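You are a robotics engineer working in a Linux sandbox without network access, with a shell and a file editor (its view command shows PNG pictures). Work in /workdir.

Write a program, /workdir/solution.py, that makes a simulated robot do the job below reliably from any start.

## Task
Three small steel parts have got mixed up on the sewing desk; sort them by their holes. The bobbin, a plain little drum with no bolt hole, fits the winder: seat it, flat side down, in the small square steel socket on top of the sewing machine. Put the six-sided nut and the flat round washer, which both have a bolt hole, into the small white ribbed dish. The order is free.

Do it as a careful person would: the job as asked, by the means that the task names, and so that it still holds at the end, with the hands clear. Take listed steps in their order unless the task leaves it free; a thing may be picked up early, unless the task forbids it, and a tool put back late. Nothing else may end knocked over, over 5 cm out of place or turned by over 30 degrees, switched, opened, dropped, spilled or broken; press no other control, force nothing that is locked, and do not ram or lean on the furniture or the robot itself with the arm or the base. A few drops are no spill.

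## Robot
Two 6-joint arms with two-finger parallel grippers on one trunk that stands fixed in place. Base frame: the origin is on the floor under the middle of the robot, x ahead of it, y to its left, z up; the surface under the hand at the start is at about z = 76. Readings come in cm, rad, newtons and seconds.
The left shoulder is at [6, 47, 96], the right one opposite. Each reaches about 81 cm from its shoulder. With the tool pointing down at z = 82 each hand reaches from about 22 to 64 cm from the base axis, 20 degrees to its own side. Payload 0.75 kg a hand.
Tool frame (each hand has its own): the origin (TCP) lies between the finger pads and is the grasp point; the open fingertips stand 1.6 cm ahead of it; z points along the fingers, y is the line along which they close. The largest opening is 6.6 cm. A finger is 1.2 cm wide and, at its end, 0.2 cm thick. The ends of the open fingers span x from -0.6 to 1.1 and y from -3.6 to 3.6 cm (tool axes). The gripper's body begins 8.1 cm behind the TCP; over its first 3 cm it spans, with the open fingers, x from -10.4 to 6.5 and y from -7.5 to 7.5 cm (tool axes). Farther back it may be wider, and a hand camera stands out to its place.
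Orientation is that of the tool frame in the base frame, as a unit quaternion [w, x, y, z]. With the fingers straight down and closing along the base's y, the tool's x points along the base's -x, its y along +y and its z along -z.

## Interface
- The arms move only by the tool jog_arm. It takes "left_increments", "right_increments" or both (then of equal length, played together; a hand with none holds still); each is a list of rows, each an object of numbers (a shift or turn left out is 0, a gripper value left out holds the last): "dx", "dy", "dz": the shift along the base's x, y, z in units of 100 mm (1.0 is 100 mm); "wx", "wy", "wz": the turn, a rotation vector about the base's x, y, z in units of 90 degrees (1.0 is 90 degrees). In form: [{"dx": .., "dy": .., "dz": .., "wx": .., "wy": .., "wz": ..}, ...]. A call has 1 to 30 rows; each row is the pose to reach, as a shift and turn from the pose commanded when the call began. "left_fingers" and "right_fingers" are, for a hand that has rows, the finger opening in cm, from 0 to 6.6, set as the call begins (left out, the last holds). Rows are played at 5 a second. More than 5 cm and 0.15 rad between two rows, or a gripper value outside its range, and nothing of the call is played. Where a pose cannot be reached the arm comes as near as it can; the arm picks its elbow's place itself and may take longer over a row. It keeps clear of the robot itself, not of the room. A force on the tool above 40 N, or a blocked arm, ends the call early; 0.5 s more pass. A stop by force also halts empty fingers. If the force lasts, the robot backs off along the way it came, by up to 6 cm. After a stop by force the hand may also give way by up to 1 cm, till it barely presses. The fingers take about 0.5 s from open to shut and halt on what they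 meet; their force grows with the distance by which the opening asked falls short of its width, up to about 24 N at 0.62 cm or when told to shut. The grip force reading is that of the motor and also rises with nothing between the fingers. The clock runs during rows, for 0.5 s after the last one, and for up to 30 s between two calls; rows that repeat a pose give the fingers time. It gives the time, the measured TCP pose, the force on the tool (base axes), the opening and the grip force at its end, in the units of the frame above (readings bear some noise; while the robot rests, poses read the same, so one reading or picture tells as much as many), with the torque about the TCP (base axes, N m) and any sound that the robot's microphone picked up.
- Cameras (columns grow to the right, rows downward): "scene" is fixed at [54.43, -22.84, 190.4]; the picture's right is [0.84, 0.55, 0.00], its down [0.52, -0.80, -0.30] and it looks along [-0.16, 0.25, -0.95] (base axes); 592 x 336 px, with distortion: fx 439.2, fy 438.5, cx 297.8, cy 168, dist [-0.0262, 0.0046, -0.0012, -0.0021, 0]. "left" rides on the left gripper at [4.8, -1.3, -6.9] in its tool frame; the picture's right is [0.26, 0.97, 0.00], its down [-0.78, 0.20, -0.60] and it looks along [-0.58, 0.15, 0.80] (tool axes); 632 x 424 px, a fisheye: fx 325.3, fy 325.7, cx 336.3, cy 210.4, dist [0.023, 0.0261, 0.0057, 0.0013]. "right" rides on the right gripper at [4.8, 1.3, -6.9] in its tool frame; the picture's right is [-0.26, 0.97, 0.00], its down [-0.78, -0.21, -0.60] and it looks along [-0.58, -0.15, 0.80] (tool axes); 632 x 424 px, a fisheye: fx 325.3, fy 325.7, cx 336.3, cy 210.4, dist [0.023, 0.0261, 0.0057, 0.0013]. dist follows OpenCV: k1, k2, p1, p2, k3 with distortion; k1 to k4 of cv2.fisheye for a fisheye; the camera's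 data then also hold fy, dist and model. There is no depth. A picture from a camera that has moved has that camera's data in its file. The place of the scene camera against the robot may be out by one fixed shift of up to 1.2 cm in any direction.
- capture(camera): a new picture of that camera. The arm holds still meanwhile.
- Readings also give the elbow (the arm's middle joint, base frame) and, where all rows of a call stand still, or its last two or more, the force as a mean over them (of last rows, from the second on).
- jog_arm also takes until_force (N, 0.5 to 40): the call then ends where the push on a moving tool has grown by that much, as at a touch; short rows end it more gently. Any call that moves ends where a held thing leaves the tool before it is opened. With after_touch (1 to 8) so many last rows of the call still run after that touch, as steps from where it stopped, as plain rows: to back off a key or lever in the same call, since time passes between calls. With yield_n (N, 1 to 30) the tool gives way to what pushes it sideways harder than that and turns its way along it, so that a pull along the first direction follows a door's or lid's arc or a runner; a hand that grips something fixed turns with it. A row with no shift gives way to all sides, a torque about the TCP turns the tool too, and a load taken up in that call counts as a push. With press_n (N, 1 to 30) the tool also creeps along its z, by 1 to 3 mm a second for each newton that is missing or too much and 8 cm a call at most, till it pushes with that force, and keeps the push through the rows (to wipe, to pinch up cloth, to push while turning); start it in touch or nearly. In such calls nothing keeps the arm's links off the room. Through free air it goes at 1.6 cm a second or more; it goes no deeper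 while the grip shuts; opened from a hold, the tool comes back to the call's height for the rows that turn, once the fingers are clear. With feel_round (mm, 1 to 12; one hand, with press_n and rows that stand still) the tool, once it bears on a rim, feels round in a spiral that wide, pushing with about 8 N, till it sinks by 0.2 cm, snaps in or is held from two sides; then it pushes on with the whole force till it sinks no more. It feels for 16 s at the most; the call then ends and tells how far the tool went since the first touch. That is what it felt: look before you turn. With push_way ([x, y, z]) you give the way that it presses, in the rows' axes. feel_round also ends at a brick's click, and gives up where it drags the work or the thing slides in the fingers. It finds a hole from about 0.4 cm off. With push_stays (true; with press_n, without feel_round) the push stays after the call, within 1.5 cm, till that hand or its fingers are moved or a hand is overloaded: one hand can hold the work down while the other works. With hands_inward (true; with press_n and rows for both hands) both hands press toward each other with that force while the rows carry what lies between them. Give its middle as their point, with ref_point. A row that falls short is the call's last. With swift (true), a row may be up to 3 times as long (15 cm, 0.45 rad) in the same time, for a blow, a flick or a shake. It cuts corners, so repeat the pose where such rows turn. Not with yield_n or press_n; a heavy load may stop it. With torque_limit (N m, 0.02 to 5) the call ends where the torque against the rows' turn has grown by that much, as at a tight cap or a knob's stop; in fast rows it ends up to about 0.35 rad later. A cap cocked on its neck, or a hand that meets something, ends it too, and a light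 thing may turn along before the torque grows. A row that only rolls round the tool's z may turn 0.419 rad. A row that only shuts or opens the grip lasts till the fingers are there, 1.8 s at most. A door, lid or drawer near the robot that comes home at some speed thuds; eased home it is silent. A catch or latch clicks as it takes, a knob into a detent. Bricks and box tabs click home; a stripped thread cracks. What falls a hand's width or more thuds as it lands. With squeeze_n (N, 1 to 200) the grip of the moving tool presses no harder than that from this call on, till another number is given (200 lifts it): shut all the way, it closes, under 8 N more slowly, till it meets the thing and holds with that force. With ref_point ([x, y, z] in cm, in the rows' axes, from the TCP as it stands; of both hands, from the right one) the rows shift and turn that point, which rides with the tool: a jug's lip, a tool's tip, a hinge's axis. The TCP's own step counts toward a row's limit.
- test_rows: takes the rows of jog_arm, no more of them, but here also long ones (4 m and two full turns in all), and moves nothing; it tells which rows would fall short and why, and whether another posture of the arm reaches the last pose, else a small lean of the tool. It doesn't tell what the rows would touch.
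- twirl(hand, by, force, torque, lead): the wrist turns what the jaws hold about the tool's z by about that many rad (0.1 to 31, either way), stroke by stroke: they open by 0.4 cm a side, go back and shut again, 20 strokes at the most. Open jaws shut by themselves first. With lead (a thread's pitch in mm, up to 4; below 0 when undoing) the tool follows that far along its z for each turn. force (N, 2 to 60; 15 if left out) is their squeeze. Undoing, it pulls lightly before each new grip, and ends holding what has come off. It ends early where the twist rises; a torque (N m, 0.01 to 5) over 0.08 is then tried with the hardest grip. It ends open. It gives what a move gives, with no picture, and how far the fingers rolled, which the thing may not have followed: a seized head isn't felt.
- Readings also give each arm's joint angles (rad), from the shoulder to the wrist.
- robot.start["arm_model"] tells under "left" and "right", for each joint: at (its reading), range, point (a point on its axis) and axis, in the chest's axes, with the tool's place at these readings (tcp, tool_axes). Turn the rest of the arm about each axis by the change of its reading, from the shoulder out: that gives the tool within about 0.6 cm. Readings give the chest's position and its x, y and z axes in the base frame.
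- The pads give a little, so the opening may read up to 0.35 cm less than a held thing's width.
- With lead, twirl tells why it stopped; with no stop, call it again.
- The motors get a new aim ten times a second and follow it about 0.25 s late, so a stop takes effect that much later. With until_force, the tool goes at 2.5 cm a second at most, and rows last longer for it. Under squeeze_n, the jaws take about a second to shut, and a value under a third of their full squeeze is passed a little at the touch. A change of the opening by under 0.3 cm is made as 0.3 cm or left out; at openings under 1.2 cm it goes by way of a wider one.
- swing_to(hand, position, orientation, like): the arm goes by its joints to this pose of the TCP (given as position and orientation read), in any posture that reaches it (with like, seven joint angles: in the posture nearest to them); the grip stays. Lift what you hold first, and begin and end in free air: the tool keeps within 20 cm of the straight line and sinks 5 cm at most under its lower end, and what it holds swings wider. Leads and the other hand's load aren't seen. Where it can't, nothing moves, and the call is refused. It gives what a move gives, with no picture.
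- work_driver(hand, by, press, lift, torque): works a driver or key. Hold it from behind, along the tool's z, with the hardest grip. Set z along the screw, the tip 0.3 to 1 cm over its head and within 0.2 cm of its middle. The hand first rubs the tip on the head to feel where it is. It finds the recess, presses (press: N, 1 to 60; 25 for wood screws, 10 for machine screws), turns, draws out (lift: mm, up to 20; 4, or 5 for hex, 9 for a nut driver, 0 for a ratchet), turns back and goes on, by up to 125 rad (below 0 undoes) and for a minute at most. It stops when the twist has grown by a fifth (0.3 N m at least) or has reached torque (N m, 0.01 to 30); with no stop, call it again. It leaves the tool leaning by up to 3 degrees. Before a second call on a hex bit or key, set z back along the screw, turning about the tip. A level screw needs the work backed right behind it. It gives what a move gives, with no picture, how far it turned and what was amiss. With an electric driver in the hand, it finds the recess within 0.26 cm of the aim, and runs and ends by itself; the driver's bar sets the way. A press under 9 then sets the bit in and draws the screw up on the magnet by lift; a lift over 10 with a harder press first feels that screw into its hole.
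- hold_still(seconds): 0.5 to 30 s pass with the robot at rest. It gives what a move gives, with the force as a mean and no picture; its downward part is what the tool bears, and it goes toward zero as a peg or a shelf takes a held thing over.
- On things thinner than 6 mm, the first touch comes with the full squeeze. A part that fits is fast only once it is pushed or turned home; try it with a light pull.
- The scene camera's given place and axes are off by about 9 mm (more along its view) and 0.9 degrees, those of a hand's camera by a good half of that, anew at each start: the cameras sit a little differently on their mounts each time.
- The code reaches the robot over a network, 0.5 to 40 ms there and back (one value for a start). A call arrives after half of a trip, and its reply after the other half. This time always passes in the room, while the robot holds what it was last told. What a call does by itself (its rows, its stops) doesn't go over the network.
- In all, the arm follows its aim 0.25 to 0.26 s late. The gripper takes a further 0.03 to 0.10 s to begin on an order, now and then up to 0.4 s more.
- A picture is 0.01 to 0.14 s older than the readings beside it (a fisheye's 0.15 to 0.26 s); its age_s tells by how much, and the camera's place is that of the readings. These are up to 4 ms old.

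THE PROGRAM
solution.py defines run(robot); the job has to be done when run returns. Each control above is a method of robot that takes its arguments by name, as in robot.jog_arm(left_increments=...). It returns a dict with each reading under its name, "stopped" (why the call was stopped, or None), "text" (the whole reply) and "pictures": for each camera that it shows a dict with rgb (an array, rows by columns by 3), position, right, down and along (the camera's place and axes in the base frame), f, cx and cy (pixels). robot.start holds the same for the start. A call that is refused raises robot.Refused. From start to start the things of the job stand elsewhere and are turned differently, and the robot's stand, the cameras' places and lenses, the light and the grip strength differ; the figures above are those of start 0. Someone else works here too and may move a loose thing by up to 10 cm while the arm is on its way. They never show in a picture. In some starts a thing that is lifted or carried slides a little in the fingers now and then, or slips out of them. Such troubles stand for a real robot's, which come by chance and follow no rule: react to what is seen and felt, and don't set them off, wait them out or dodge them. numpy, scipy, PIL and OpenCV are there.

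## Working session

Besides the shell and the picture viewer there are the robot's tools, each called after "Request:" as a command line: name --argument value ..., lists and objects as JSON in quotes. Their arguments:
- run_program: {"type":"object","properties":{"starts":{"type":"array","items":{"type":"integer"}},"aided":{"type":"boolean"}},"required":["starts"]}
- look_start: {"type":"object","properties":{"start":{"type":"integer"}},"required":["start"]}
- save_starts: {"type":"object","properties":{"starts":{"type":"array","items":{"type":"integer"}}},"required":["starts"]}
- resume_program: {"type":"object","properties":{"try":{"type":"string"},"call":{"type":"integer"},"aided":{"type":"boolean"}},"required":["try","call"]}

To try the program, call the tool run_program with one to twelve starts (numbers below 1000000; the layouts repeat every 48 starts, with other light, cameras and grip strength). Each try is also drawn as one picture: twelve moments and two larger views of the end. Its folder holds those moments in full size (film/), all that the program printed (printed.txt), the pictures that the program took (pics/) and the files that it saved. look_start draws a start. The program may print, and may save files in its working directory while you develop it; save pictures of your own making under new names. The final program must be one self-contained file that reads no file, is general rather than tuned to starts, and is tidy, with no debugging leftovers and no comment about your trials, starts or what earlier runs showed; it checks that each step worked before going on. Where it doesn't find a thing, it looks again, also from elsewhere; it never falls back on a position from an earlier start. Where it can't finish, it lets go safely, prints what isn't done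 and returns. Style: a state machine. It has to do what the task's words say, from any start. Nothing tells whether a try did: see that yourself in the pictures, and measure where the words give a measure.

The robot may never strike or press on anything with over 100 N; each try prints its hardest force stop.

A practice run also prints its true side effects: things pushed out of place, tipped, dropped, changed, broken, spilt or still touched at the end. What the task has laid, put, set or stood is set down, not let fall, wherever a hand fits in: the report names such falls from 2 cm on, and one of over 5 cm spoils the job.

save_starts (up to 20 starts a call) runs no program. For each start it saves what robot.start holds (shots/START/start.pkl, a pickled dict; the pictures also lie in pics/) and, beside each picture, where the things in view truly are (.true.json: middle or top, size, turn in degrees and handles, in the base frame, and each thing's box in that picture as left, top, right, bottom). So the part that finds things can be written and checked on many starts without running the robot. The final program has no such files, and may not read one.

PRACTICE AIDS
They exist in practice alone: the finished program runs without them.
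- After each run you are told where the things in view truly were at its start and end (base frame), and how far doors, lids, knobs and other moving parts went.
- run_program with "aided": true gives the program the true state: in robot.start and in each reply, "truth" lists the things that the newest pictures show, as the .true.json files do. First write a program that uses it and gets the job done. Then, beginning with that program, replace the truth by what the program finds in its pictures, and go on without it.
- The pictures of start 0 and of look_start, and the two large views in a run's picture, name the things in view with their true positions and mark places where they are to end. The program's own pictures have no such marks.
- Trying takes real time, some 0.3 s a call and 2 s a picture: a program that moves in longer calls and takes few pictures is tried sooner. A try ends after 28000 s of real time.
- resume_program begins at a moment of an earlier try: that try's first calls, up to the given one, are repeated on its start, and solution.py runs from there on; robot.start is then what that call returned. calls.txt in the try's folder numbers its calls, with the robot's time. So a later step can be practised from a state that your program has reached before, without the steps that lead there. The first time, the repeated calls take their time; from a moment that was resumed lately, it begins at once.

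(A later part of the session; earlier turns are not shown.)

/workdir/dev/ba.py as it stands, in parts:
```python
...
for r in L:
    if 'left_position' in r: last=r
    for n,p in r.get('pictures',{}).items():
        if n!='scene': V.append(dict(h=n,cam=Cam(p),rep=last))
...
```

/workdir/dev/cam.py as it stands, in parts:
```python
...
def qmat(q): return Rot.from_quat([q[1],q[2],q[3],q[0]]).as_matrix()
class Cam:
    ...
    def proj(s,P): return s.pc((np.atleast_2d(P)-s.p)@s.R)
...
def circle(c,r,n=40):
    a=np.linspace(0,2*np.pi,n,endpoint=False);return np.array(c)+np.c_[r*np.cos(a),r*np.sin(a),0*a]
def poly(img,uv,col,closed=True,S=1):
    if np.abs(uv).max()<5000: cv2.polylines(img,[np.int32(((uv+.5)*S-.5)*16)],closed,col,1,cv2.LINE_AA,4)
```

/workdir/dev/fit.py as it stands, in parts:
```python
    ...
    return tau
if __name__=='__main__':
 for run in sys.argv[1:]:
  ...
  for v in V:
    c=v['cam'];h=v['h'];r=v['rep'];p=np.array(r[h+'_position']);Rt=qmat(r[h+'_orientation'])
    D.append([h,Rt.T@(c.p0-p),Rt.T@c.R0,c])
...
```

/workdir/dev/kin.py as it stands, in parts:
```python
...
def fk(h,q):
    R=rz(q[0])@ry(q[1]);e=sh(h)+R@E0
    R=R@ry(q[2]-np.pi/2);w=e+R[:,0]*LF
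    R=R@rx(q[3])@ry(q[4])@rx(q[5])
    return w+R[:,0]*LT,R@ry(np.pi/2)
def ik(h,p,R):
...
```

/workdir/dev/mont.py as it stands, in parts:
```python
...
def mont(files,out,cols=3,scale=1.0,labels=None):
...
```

View /workdir/pics/m0.png

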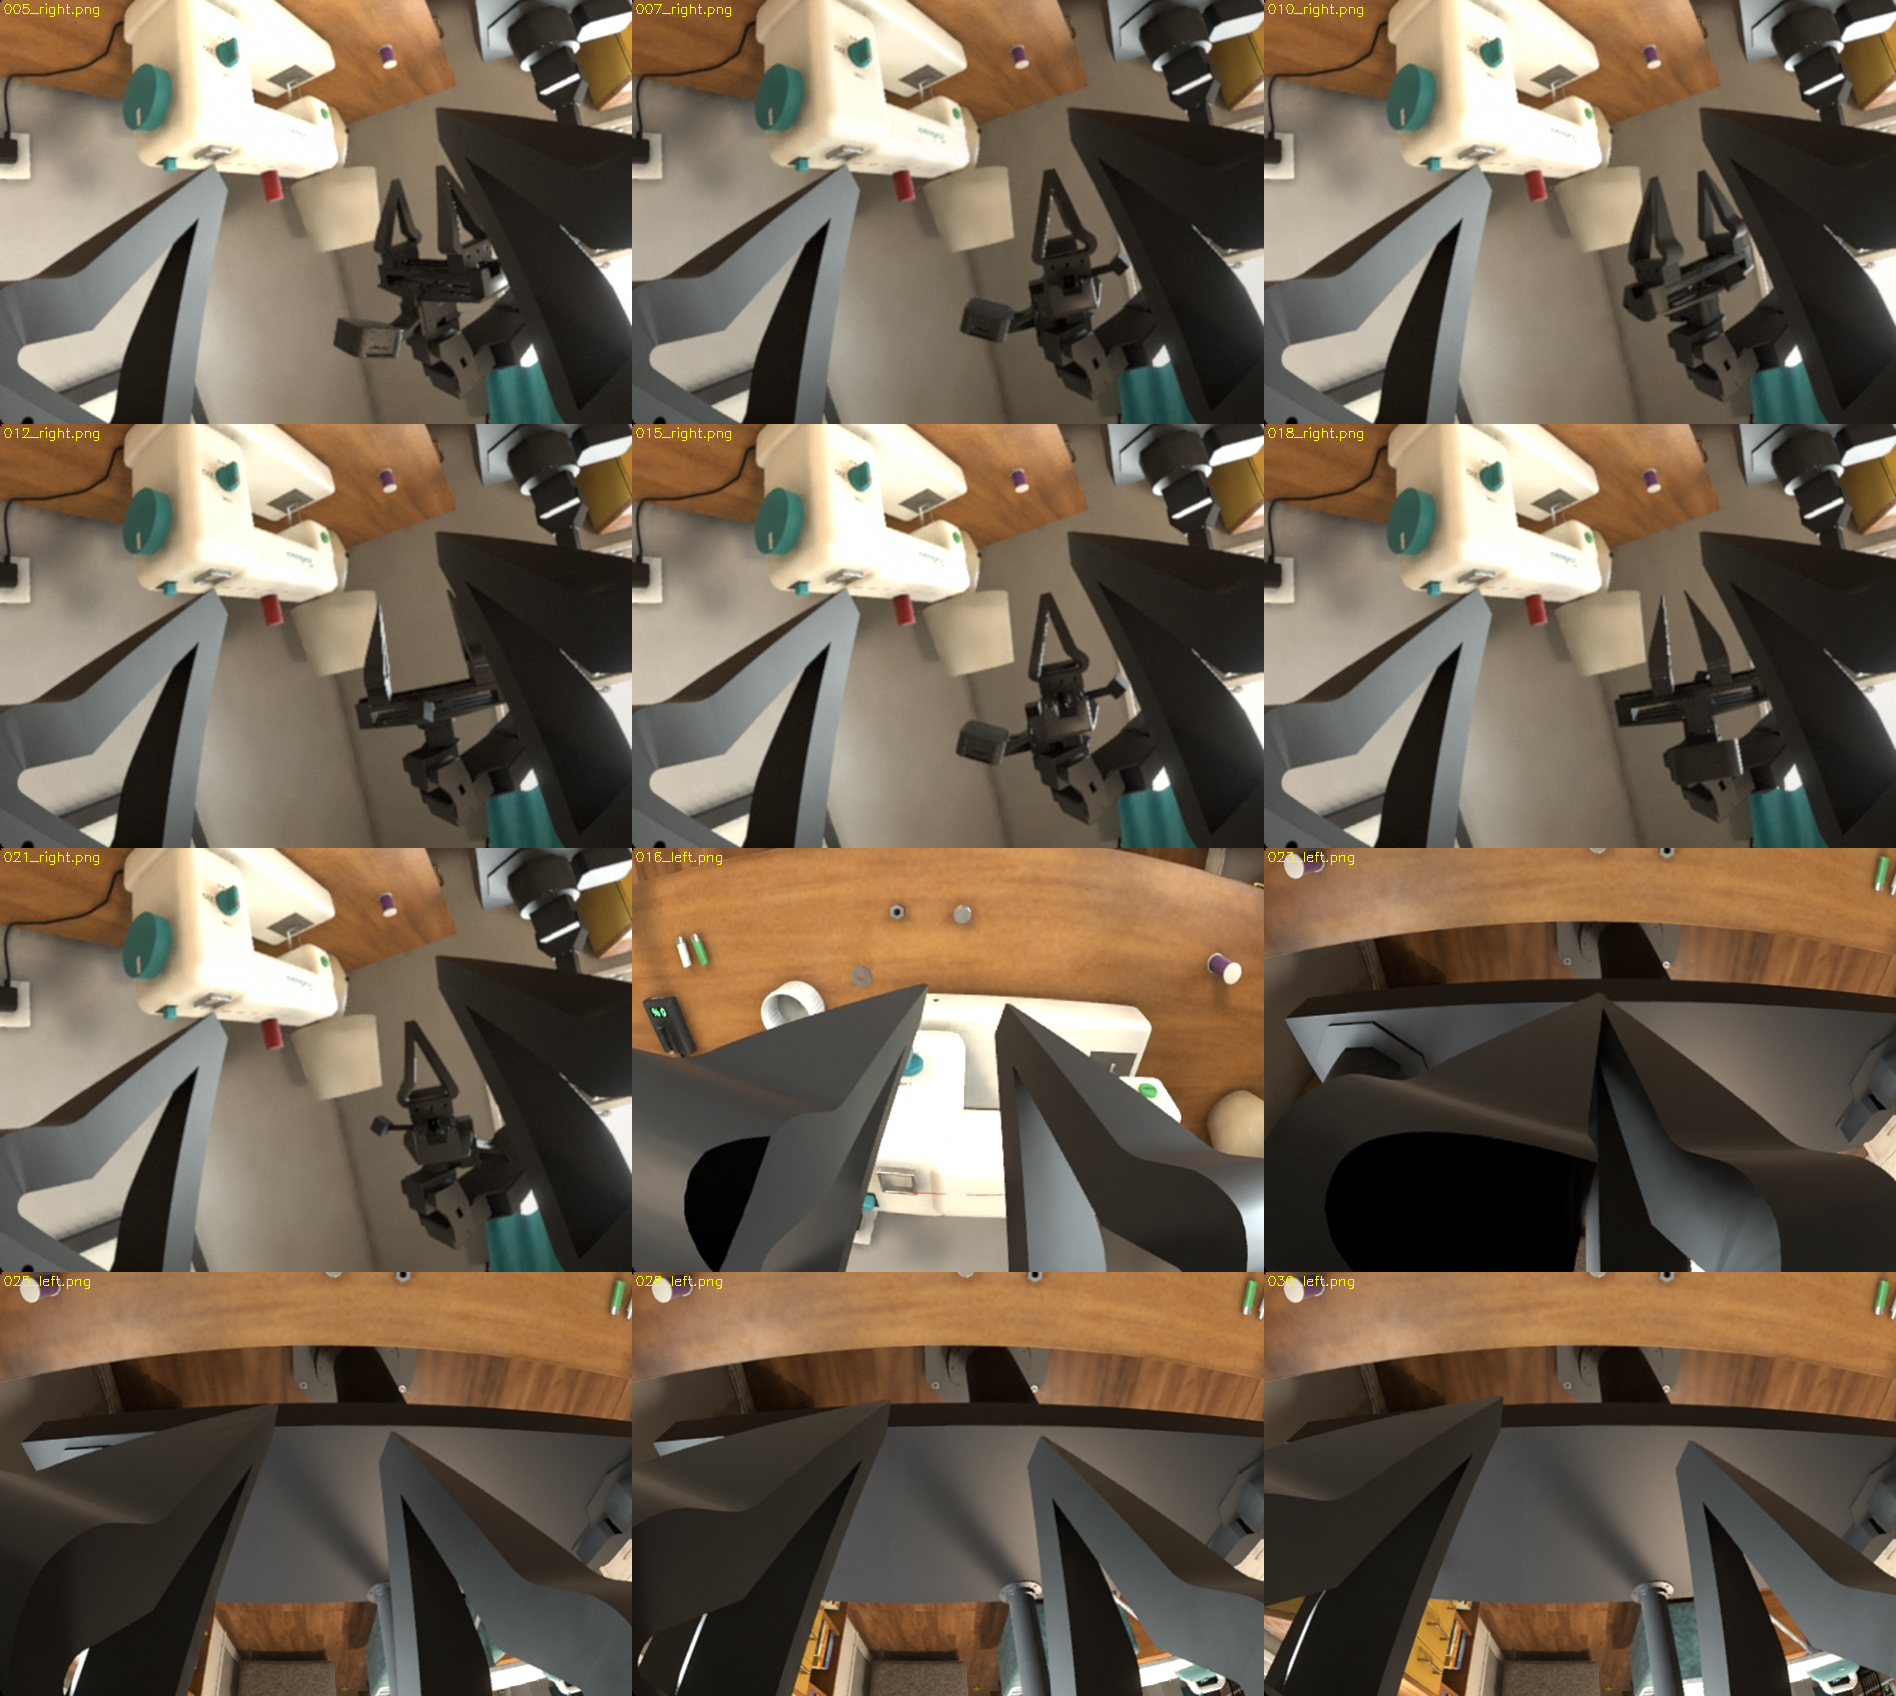

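```bash
cd /workdir; cat > dev/grip.py <<'E'
import sys;sys.path.insert(0,'dev')
from cam import *;from kin import *;from mont import mont
CAL={'right':([0.25,-0.61,0.39,-0.96,-1.1,3.75],[-0.71,0.16,0.21],[-0.08,0.07,0.09]),'left':([1.05,-0.07,-0.19,-3.65,-1.09,3.46],[-0.38,0.27,0.87],[-0.65,0.01,0.1])}
MP={'left':np.array([4.662,-1.196,-6.958]),'right':np.array([4.85,1.276,-6.878])}
def truetool(rep,h): return fk(h,ik(h,np.array(rep[h+'_position']),qmat(rep[h+'_orientation']))+np.radians(CAL[h][0]))
def truecam(p,rep,h):
    c=Cam(p);Rt=qmat(rep[h+'_orientation']);M=Rt.T@c.R;pt,R=truetool(rep,h)
    c.p=pt+R@(MP[h]+CAL[h][1]);c.R=R@Rot.from_rotvec(np.radians(CAL[h][2])).as_matrix()@M;return c
if __name__=='__main__':
  L=pickle.load(open('runs/008_start0/log.pkl','rb'));V=[]
  for r in L:
    if 'left_position' in r:last=r
    if r['tag']=='cap' and r['hand']=='right': V.append((truecam(r['pictures']['right'],last,'right'),truetool(last,'left')))
  ims=[]
  for k,ax,off in((1,0,0),(4,0,-1),(6,0,1),(3,1,0),(5,1,0),(3,1,3)):
    c,(p,R)=V[k];S=28
    a=np.arange(-13,9,1/S) if ax==0 else np.arange(-11,11,1/S);z=np.arange(3,-24,-1/S);aa,zz=np.meshgrid(a,z)
    P=np.zeros((aa.size,3));P[:,ax]=aa.ravel();P[:,1-ax]=off;P[:,2]=zz.ravel()
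    u=c.proj(p+P@R.T).astype(np.float32).reshape(*aa.shape,2);im=cv2.remap(c.rgb,u,None,cv2.INTER_CUBIC)[:,:,::-1]
    im=np.uint8(255*(im/255.)**0.6)
    for g in range(-24,12,2):
        x=int((g-a[0])*S);y=int((z[0]-g)*S)
        cv2.line(im,(x,0),(x,2000),(0,200,0) if g else (0,0,255),1);cv2.line(im,(0,y),(2000,y),(0,200,0) if g else (0,0,255),1)
        cv2.putText(im,str(g),(x+2,26),0,.4,(255,0,0));cv2.putText(im,str(g),(2,y-2),0,.4,(255,0,0))
    ims.append(im);print(k,R.T@(c.p-p))
  mont(ims,'pics/m0.png',3)
E
python3 dev/grip.py
```

```text
1 [ -0.815 -31.54   -0.787]
4 [ -0.33  -31.273  -1.214]
6 [ 0.562 31.359 -0.689]
3 [31.448 -0.763 -1.197]
5 [-31.247   0.228  -1.076]
3 [31.448 -0.763 -1.197]
```

View /workdir/pics/m0.png

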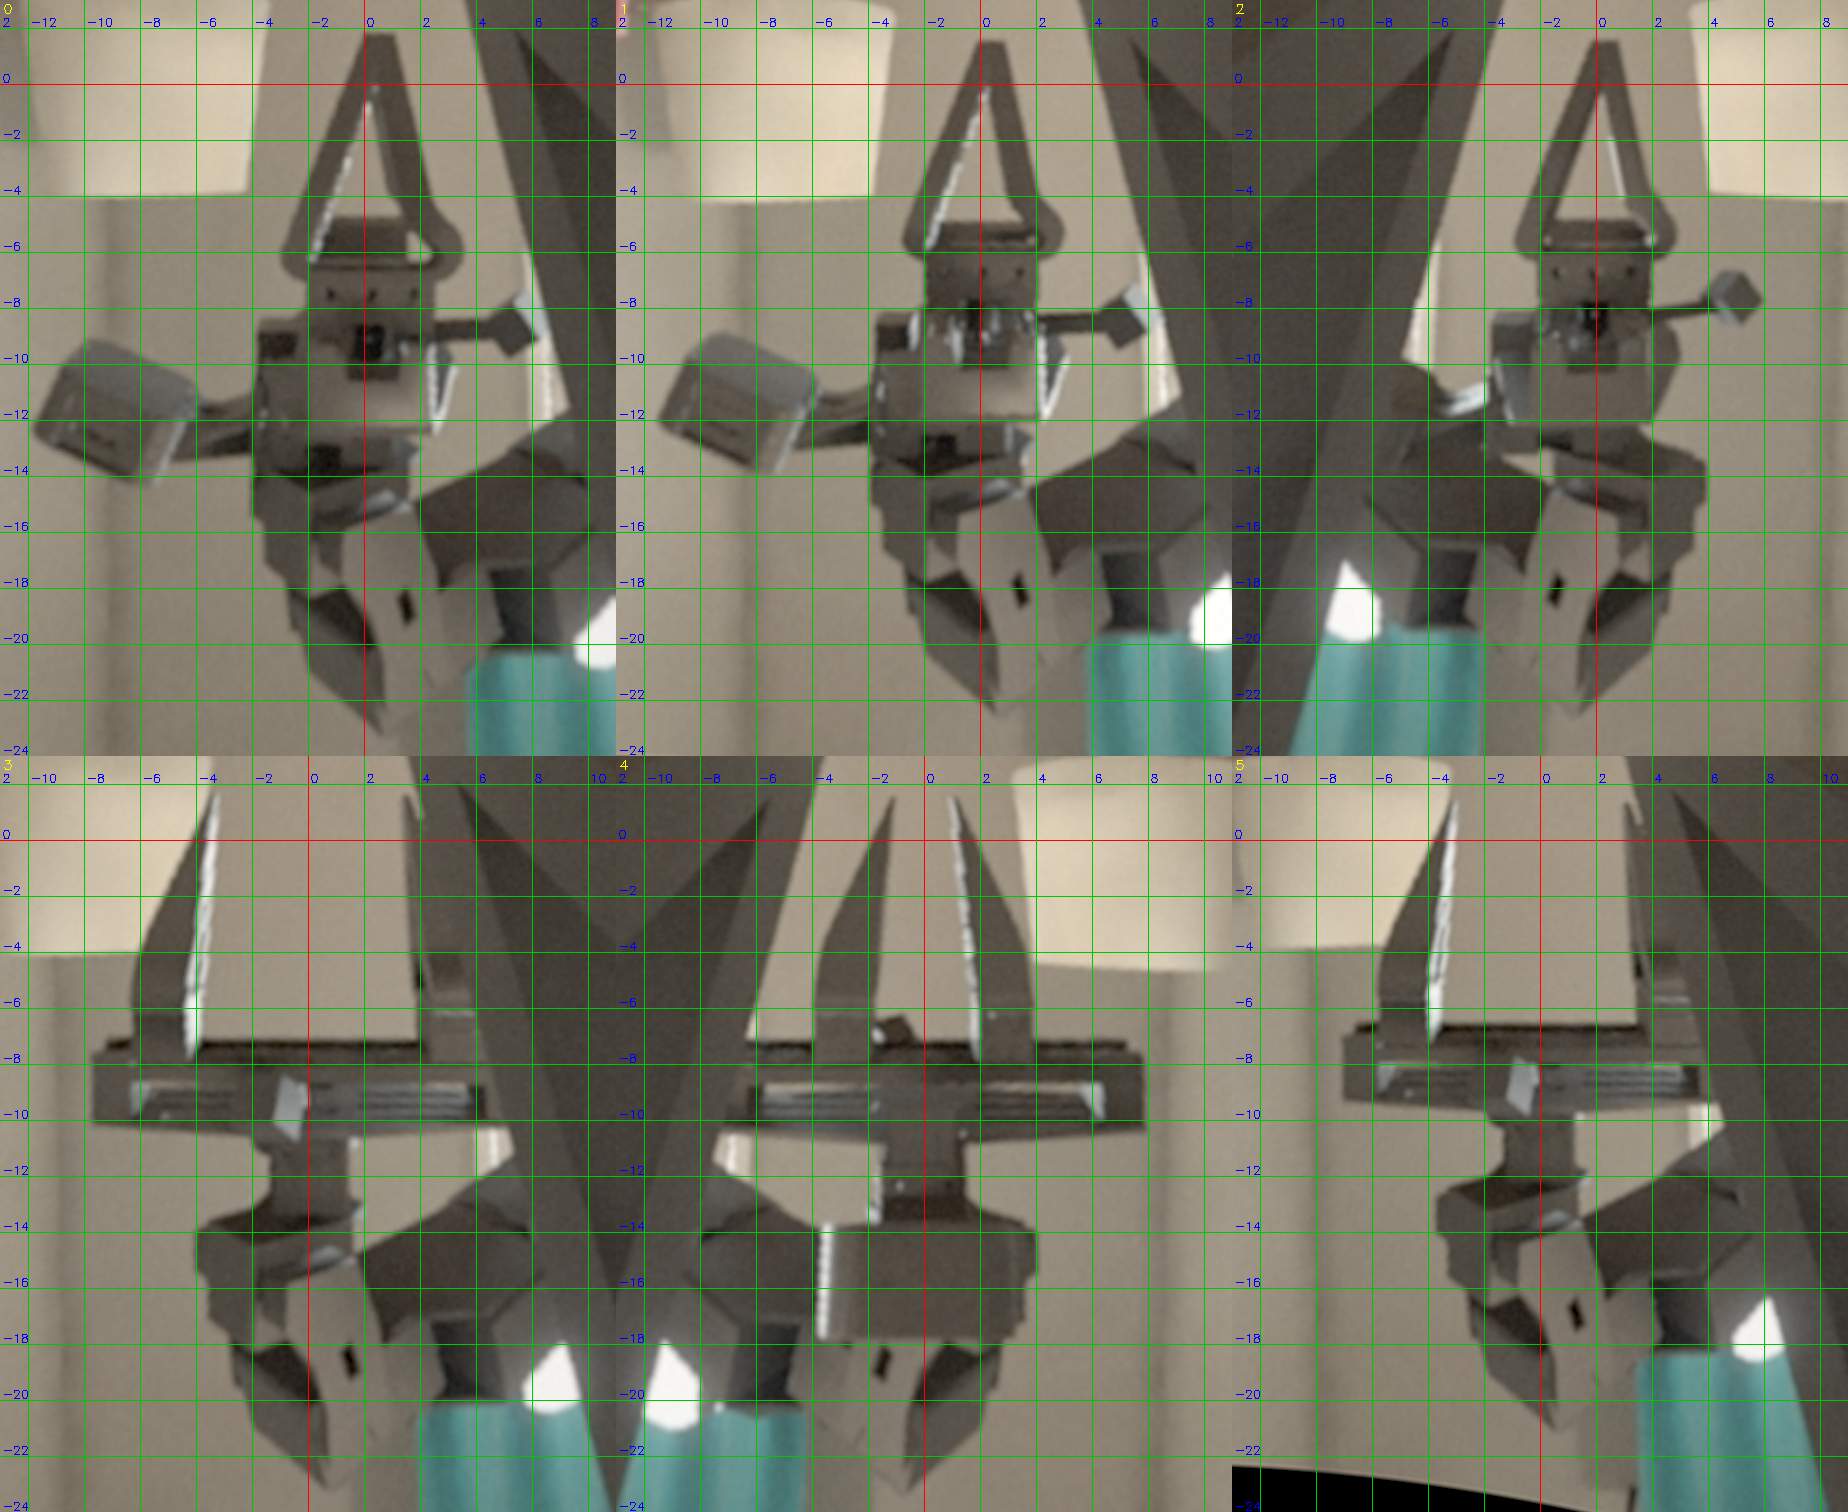

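```bash
cd /workdir; cat > dev/geo.py <<'E'
import sys;sys.path.insert(0,'dev')
from cam import *;from kin import *;from mont import mont
V,X,masks=pickle.load(open('runs/007_start0/ba.pkl','rb'))
def box(lo,hi):
    c=np.array([[x,y,z] for x in(lo[0],hi[0]) for y in(lo[1],hi[1]) for z in(lo[2],hi[2])],float)
    return [np.linspace(c[i],c[j],12) for i in range(8) for j in range(i) if bin(i^j).count('1')==1]
E=[]
for lo,hi in[((46,2,76),(62,38,82)),((48,2,82),(60,12,102)),((49.5,12,94.5),(58.5,36,102.3)),((49,29.5,88),(59,36.5,101)),((50.5,-0.4,92.5),(57.5,2,99.5)),((46.2,6,90.5),(48,9,93.5)),((53.8,22.5,102),(56.8,25.5,107)),((-15,-57,81),(17,57,83.3))]: E+=box(lo,hi)
E.append(circle([48.8,-13,80.6],4.5));E.append(circle([48.8,-13,76],4.1));E.append(circle([48.8,-13,77.1],3.5))
ims=[]
for k in (8,3,15,17,39,40,48,53,31):
    c=V[k]['cam'];im=c.rgb[:,:,::-1].copy()
    for e in E:
        if ((e-c.p)@c.R[:,2]).min()>0:poly(im,c.proj(e),(0,255,0),len(e)>12)
    ims.append(im)
mont(ims,'pics/m0.png',3)
E
python3 dev/geo.py
```

```text
(no output)
```

View /workdir/pics/m0.png

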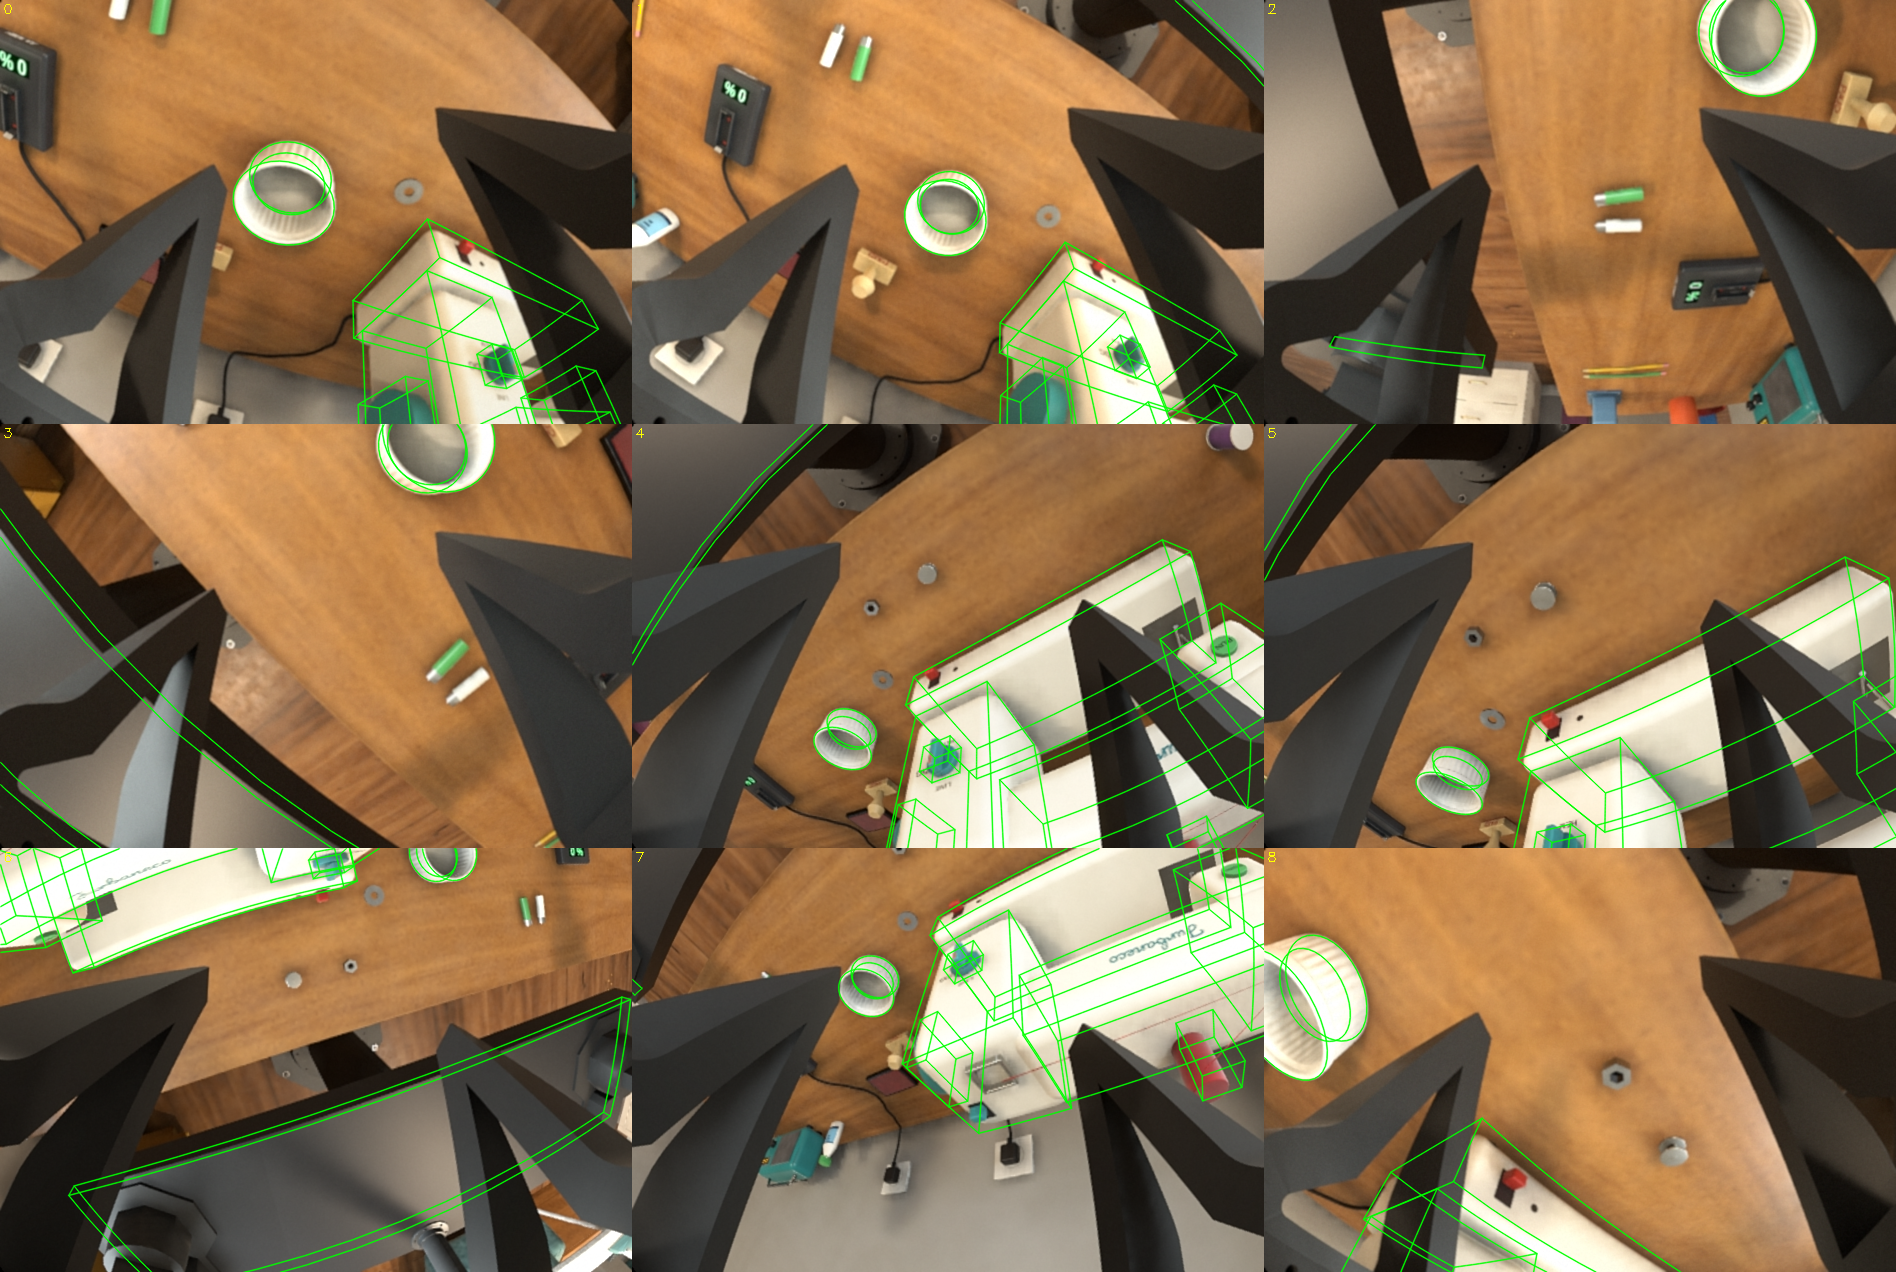

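```bash
cd /workdir; cat > dev/geo2.py <<'E'
import sys;sys.path.insert(0,'dev')
from cam import *;from kin import *;from mont import mont
V,X,masks=pickle.load(open('runs/007_start0/ba.pkl','rb'))
def ortho(c,ctr,half=3,S=100,step=.5):
    g=np.arange(-half,half,1/S);xx,yy=np.meshgrid(g,g);u=c.proj(np.c_[xx.ravel()+ctr[0],yy.ravel()+ctr[1],0*xx.ravel()+ctr[2]]).astype(np.float32).reshape(len(g),len(g),2)
    im=cv2.remap(c.rgb,u,None,cv2.INTER_CUBIC)[:,:,::-1].copy()
    for t in np.arange(-half,half,step):
        x=int(round((t+half)*S));col=(0,0,255) if abs(t)<1e-6 else (0,200,0)
        im[::4,x]=col;im[x,::4]=col
    return im
ims=[ortho(V[k]['cam'],[52.2,8,z]) for z in (102.0,102.8) for k in (50,56,55)]
mont(ims,'pics/m0.png',3)
for k in (50,56,55): print(V[k]['cam'].p)
E
python3 dev/geo2.py
```

```text
[ 52.834   9.814 114.732]
[ 45.999  12.053 110.433]
[ 44.331  12.805 111.564]
```

View /workdir/pics/m0.png

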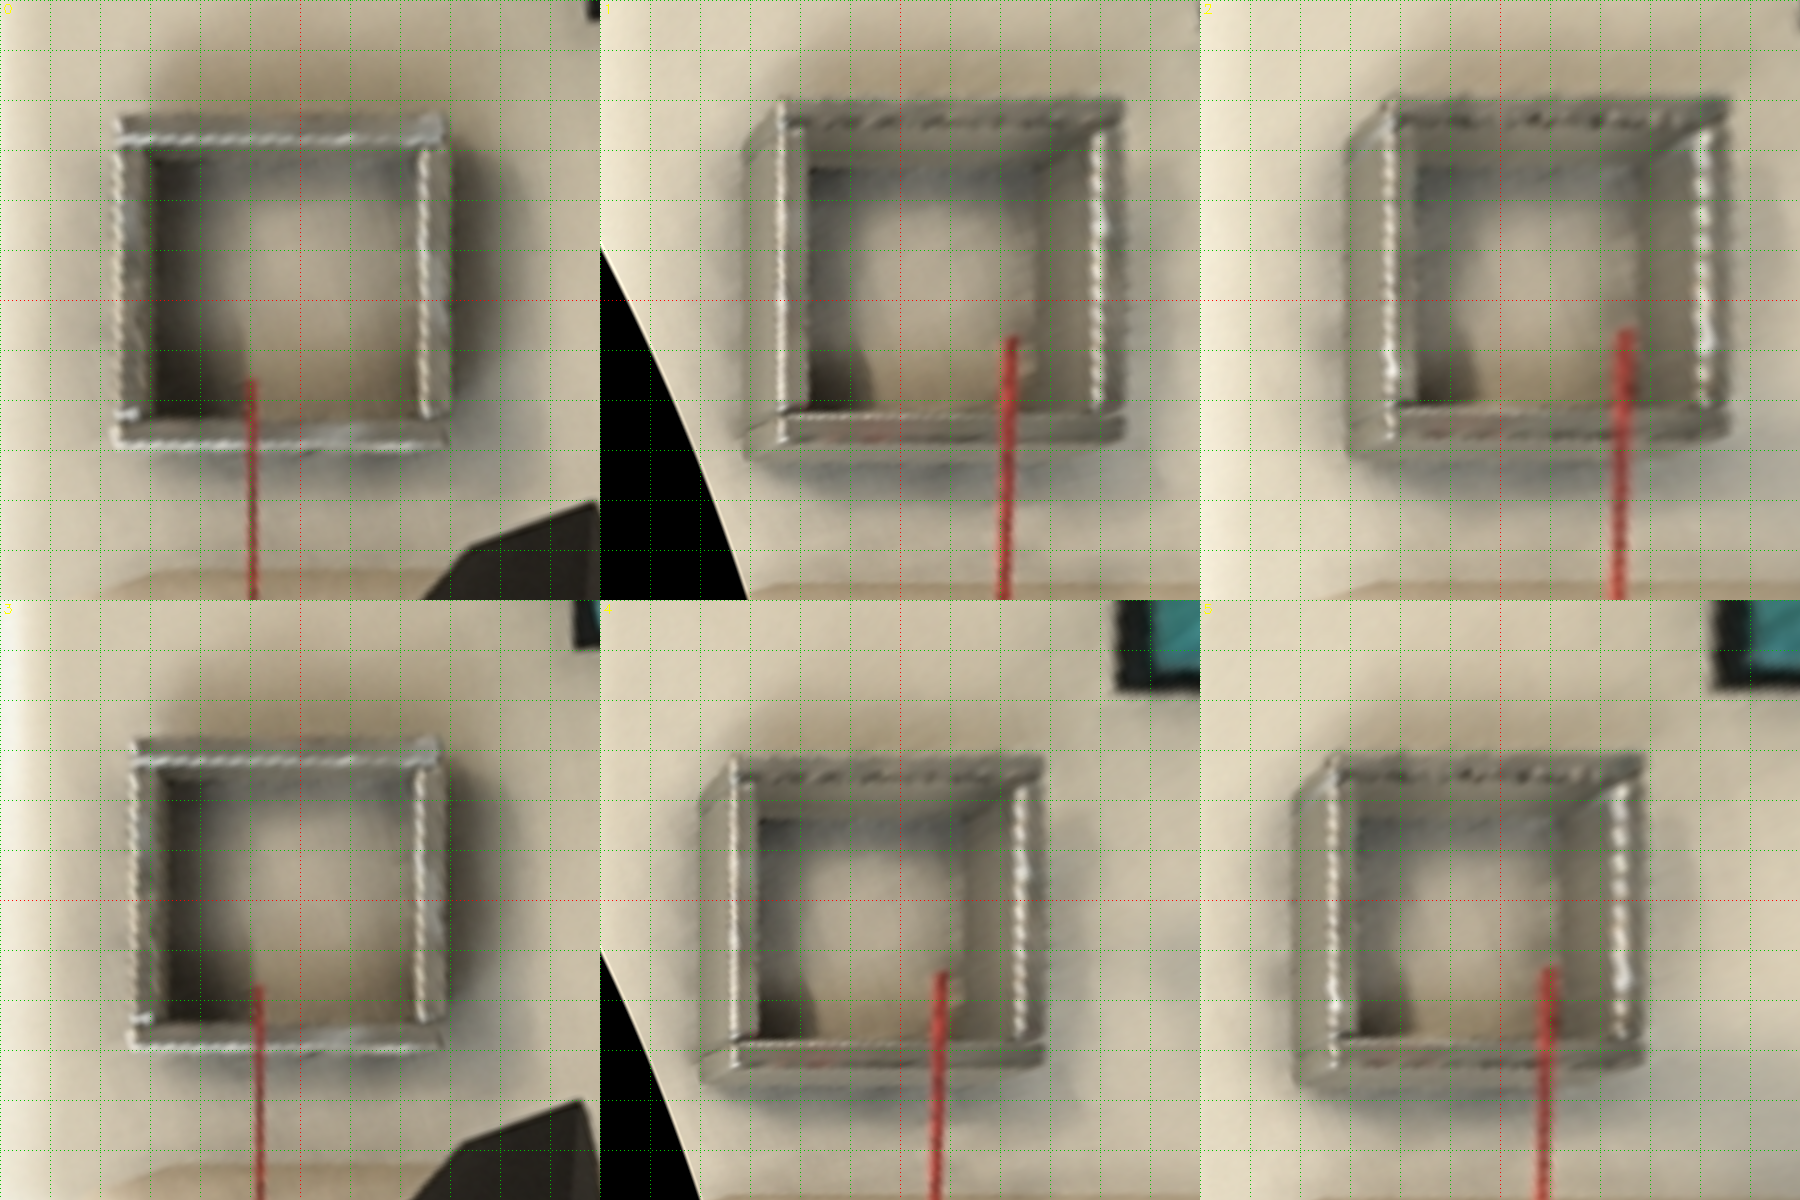

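```bash
mkdir -p /workdir/src; cd /workdir; cat > src/a_geom.py <<'E'
import cv2
import numpy as np
from scipy import ndimage
from scipy.optimize import least_squares
from scipy.spatial.transform import Rotation

UP = np.array([0.0, 0.0, 1.0])
SIDES = ("left", "right")


# ---------------------------------------------------------------- geometry

def turn(axis, angle):
    """Rotation matrices about a coordinate axis (0, 1 or 2), for any shape of angles."""
    angle = np.asarray(angle, float)
    i, j = (axis + 1) % 3, (axis + 2) % 3
    m = np.zeros(angle.shape + (3, 3))
    m[..., axis, axis] = 1
    m[..., i, i] = m[..., j, j] = np.cos(angle)
    m[..., j, i] = np.sin(angle)
    m[..., i, j] = -np.sin(angle)
    return m


def apply(rot, vec):
    return np.einsum("...ij,...j->...i", rot, vec)


def unit(vec):
    return vec / np.maximum(np.linalg.norm(vec, axis=-1, keepdims=True), 1e-9)


def tool_axes(heading, lean):
    """Fingers down and closing level, the camera looking toward `heading`, the tips leaning that way by `lean`."""
    return turn(2, heading) @ turn(1, -np.asarray(lean, float)) @ np.diag([-1.0, 1.0, -1.0])


def ring(radius, z=0.0, count=48):
    a = np.arange(count) * 2 * np.pi / count
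    return np.c_[radius * np.cos(a), radius * np.sin(a), np.full(count, z)]


def box_points(low, high, spacing=2.5):
    """Points over the faces of a box."""
    ticks = [np.linspace(a, b, int(np.ceil((b - a) / spacing)) + 1) for a, b in zip(low, high)]
    points = np.stack(np.meshgrid(*ticks), -1).reshape(-1, 3)
    return points[(np.isclose(points, low) | np.isclose(points, high)).any(1)]


def box_distance(points, low, high):
    d = np.maximum(np.asarray(low) - points, points - np.asarray(high))
    return np.linalg.norm(np.maximum(d, 0), axis=-1) + np.minimum(d.max(-1), 0)


# ---------------------------------------------------------------- the robot's build (cm, rad)

UPPER_ARM = np.array([5.955, 0.0, 30.0])
FOREARM = 30.0
WRIST_TO_TCP = 19.974
JOINT_LOW = np.array([-2.9, -1.65, 0.48, -2.8, 0.3, -2.8])
JOINT_HIGH = np.array([2.9, 1.1, 2.9, 2.8, 2.05, 2.8])
WIDE_OPEN = 6.6
TIP_X, TIP_Z = (-0.25, 0.8), 1.55
# Sections of a finger from its tip back: z, x from, x to, inner and outer face beyond half the opening.
FINGER = np.array([(TIP_Z, *TIP_X, 0.0, 0.25), (0.0, -0.7, 1.15, 0.1, 0.9), (-2.0, -1.5, 1.7, 0.25, 1.9),
                   (-4.0, -2.3, 2.4, 0.4, 2.6), (-5.7, -2.8, 3.1, 0.5, 2.8)])
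HAND_BODY = np.vstack([box_points((-2.5, -7.5, -10.3), (2.5, 7.5, -7.2)),
                       box_points((-4.0, -2.2, -13.5), (3.2, 2.2, -8.0)),
                       box_points((-11.2, -2.9, -13.5), (-6.0, 2.9, -8.3)),
                       box_points((4.0, -2.5, -9.5), (6.5, 2.5, -6.6)),
                       box_points((-3.6, -3.6, -22.0), (3.6, 3.6, -13.5), 4.0)])
ROBOT_BOXES = (((-18.0, -59.0, 78.5), (17.5, 59.0, 83.4)), ((-16.0, -4.0, 83.0), (-4.0, 4.0, 200.0)))


def finger_points(gap, sign):
    """Corner points of one finger in the tool frame, about a centimetre apart along it."""
    z = np.linspace(FINGER[-1, 0], FINGER[0, 0], 9)
    x0, x1, inner, outer = (np.interp(z, FINGER[::-1, 0], FINGER[::-1, k]) for k in range(1, 5))
    return np.vstack([np.c_[x, sign * (gap / 2 + y), z] for x in (x0, x1) for y in (inner, outer)])


def arm_frames(shoulder, q):
    """Elbow, wrist and the frames after each of the six joints."""
    q = np.asarray(q, float)
    frames = [turn(2, q[..., 0])]
    for axis, angle in ((1, q[..., 1]), (1, q[..., 2] - np.pi / 2), (0, q[..., 3]), (1, q[..., 4]), (0, q[..., 5])):
        frames.append(frames[-1] @ turn(axis, angle))
    elbow = shoulder + apply(frames[1], UPPER_ARM)
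    return elbow, elbow + FOREARM * frames[2][..., 0], frames


def forward(shoulder, q):
    _, wrist, frames = arm_frames(shoulder, q)
    return wrist + WRIST_TO_TCP * frames[5][..., 0], frames[5] @ turn(1, np.pi / 2)


def inverse(shoulder, position, axes):
    """Joint angles for a tool pose, elbow up and wrist bent down; NaN out of reach."""
    wrist = position - WRIST_TO_TCP * axes[..., 2] - shoulder
    upper, span = np.linalg.norm(UPPER_ARM), np.linalg.norm(wrist, axis=-1)
    with np.errstate(invalid="ignore"):
        lift = np.arccos((upper ** 2 + span ** 2 - FOREARM ** 2) / (2 * upper * span))
        bend = np.arccos((span ** 2 - upper ** 2 - FOREARM ** 2) / (2 * upper * FOREARM))
    kink = np.arctan2(UPPER_ARM[0], UPPER_ARM[2])
    q0 = np.arctan2(wrist[..., 1], wrist[..., 0])
    q1 = np.arccos(wrist[..., 2] / span) - lift - kink
    q2 = bend + kink
    m = np.swapaxes(turn(2, q0) @ turn(1, q1 + q2 - np.pi / 2), -1, -2) @ axes @ turn(1, -np.pi / 2)
    return np.stack([q0, q1, q2, np.arctan2(m[..., 1, 0], -m[..., 2, 0]), np.arccos(np.clip(m[..., 0, 0], -1, 1)),
                     np.arctan2(m[..., 0, 1], m[..., 0, 2])], -1)


def read_pose(reply, side):
    w, x, y, z = reply[side + "_orientation"]
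    return np.array(reply[side + "_position"], float), Rotation.from_quat([x, y, z, w]).as_matrix()


def picture_pose(picture):
    axes = np.c_[picture["right"], picture["down"], picture["along"]]
    return np.array(picture["position"], float), Rotation.from_matrix(axes).as_matrix()


E
cat > dev/rec.py <<'E'


# ---- development only
import pickle as _pk, traceback as _tb
class _Rec:
    def __init__(s,r): s._r=r; s.start=r.start; s.Refused=r.Refused; s.log=[('start',{},r.start)]
    def __getattr__(s,n):
        f=getattr(s._r,n)
        def g(**k):
            try: rep=f(**k)
            except s.Refused as e:
                s.log.append((n,k,'REFUSED '+str(e))); raise
            s.log.append((n,k,rep)); return rep
        return g
    def save(s):
        out=[]
        for n,k,rep in s.log:
            if isinstance(rep,dict) and rep.get('pictures'):
                rep=dict(rep); rep['pictures']={c:dict(p,rgb=cv2.imencode('.png',p['rgb'])[1]) for c,p in rep['pictures'].items()}
            out.append((n,k,rep))
        _pk.dump(out,open('rec.pkl','wb'))
_run=run
def run(robot):
    r=_Rec(robot)
    try: _run(r)
    finally: r.save()
E
cat > dev/survey0.py <<'E'
def truth(rep,name):
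    for x in rep['truth']:
        if x['name']==name: return np.array(x.get('centre') or x.get('top'))
SURVEY=[(0,24,116,0,0,0),(28,22,114,-8,0,0),(66,30,114,-8,0,0),(58,36,115,15,-70,-20),(50,38,114,0,0,60),(52,54,114,35,0,155),(24,48,114,25,0,155),(35,34,115,18,75,40),(0,24,116,0,0,0)]
def run(robot):
    last=robot.start
    for side in ('right','left'):
        s=1 if side=='right' else -1; sh=np.array([6,-47.*s,96])
        cmd=inverse(sh,*read_pose(robot.start,side))
        def go(q,hold=3,fingers=None):
            nonlocal cmd
            n=int(np.ceil(max(np.abs(q-cmd).max()/0.08,np.linalg.norm(forward(sh,q)[0]-forward(sh,cmd)[0])/3,1)))
            path=list(np.linspace(cmd,q,n+1)[1:])+[q]*hold
            for i in range(0,len(path),30):
                p0,R0=forward(sh,cmd);p,R=forward(sh,np.array(path[i:i+30]))
                rows=[dict(zip(('dx','dy','dz','wx','wy','wz'),map(float,r))) for r in np.c_[(p-p0)/10,Rotation.from_matrix(R@R0.T).as_rotvec()/(np.pi/2)]]
                k={side+'_increments':rows}
                if fingers is not None:k[side+'_fingers']=fingers
                rep=robot.jog_arm(**k);cmd=path[i:i+30][-1]
            e=np.degrees(cmd-inverse(sh,*read_pose(rep,side)))
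            robot.log[-1][1]['_cmd']=cmd
            print(side,rep['time'],np.degrees(cmd).round(0),e.round(1),rep['stopped'])
        def pose(az,r,z,lean,way,roll):
            az,lean,way,roll=np.radians([az*s,lean,way*s,roll*s])
            R=turn(2,az+way)@turn(1,-lean)@turn(2,-way)@np.diag([-1.,1,-1])@turn(2,roll)
            return inverse(sh,np.array([6+r*np.cos(az),sh[1]+r*np.sin(az),z]),R)
        for k,v in enumerate(SURVEY[:-1]):
            go(pose(*v)); robot.capture(camera=side)
        # close views from the truth
        S=truth(robot.start,'bobbin winder seat')
        for name in (('bobbin',) if side=='left' else ('hex nut','flat washer')):
            P=truth(robot.start,name)
            if P is None or P[0]>S[0]-15 and P[1]>S[1]-20: continue
            az=np.arctan2(P[1]-sh[1],P[0]-6)
            if np.hypot(*(P-sh)[:2])>58: continue
            R=tool_axes(az,0); up=inverse(sh,P+[-6*np.cos(az),-6*np.sin(az),30],R)
            go(up,0)
            for dz in (18,11,6,4): go(inverse(sh,P+[0,0,dz],R)); robot.capture(camera=side)
            go(inverse(sh,P+[0,0,18],R),0); go(up,0)
        if side=='left':
            az=np.arctan2(S[1]-47,S[0]-6);u=np.array([np.cos(az),np.sin(az),0])
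            go(pose(40,38,116,10,0,0),0)
            for d,dz,lean in((10,9,20),(4,7,30),(1,5,35)): go(inverse(sh,S-u*d+[0,0,dz],tool_axes(az,np.radians(lean)))); robot.capture(camera=side)
            go(pose(40,38,118,10,0,0),0)
        go(pose(*SURVEY[-1]))
    robot.capture(camera='scene')
E
cat src/a_geom.py dev/survey0.py dev/rec.py > solution.py
python3 - <<'E'
import sys;sys.path.insert(0,'/workdir')
from solution import *
np.set_printoptions(precision=2,suppress=True)
sh=np.array([6,-47.,96]);prev=None
for az,r,z,lean,way,roll in SURVEY:
    az,lean,way,roll=np.radians([az,lean,way,roll])
    R=turn(2,az+way)@turn(1,-lean)@turn(2,-way)@np.diag([-1.,1,-1])@turn(2,roll);p=np.array([6+r*np.cos(az),sh[1]+r*np.sin(az),z])
    q=inverse(sh,p,R);p2,R2=forward(sh,q)
    lo=0
    if prev is not None:
        P,RR=forward(sh,np.linspace(prev,q,20));lo=(P[:,None]+np.vstack([HAND_BODY,finger_points(6.6,1),finger_points(6.6,-1)])@RR.transpose(0,2,1))[...,2].min()
    prev=q
    print(p,q,abs(p2-p).max()<1e-6,abs(R2-R).max()<1e-6,(q>JOINT_LOW).all()&(q<JOINT_HIGH).all(),round(lo,1))
print(len(HAND_BODY))
E
```

```text
[ 30. -47. 116.] [ 0.   -0.34  1.58  0.    1.9   0.  ] True True True 0
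[ 25.42 -36.67 114.  ] [ 0.49 -0.34  1.65  0.    1.96  0.  ] True True True 112.4
[ 18.2  -19.59 114.  ] [ 1.15 -0.07  1.4   0.    1.96 -0.  ] True True True 112.4
[ 25.08 -16.47 115.  ] [ 1.15 -0.01  1.3  -0.26  1.79 -0.27] True True True 112.3
[ 30.43 -17.89 114.  ] [0.87 0.11 1.16 0.   1.87 1.05] True True True 112.4
[ 39.25  -4.45 114.  ] [0.91 0.26 1.09 0.   1.19 2.71] True True True 110.6
[ 49.85 -27.48 114.  ] [0.42 0.15 1.17 0.   1.38 2.71] True True True 111.7
[ 33.85 -27.5  115.  ] [ 0.43 -0.07  1.38  0.32  1.79  0.59] True True True 111.6
[ 30. -47. 116.] [ 0.   -0.34  1.58  0.    1.9   0.  ] True True True 112.5
210
```

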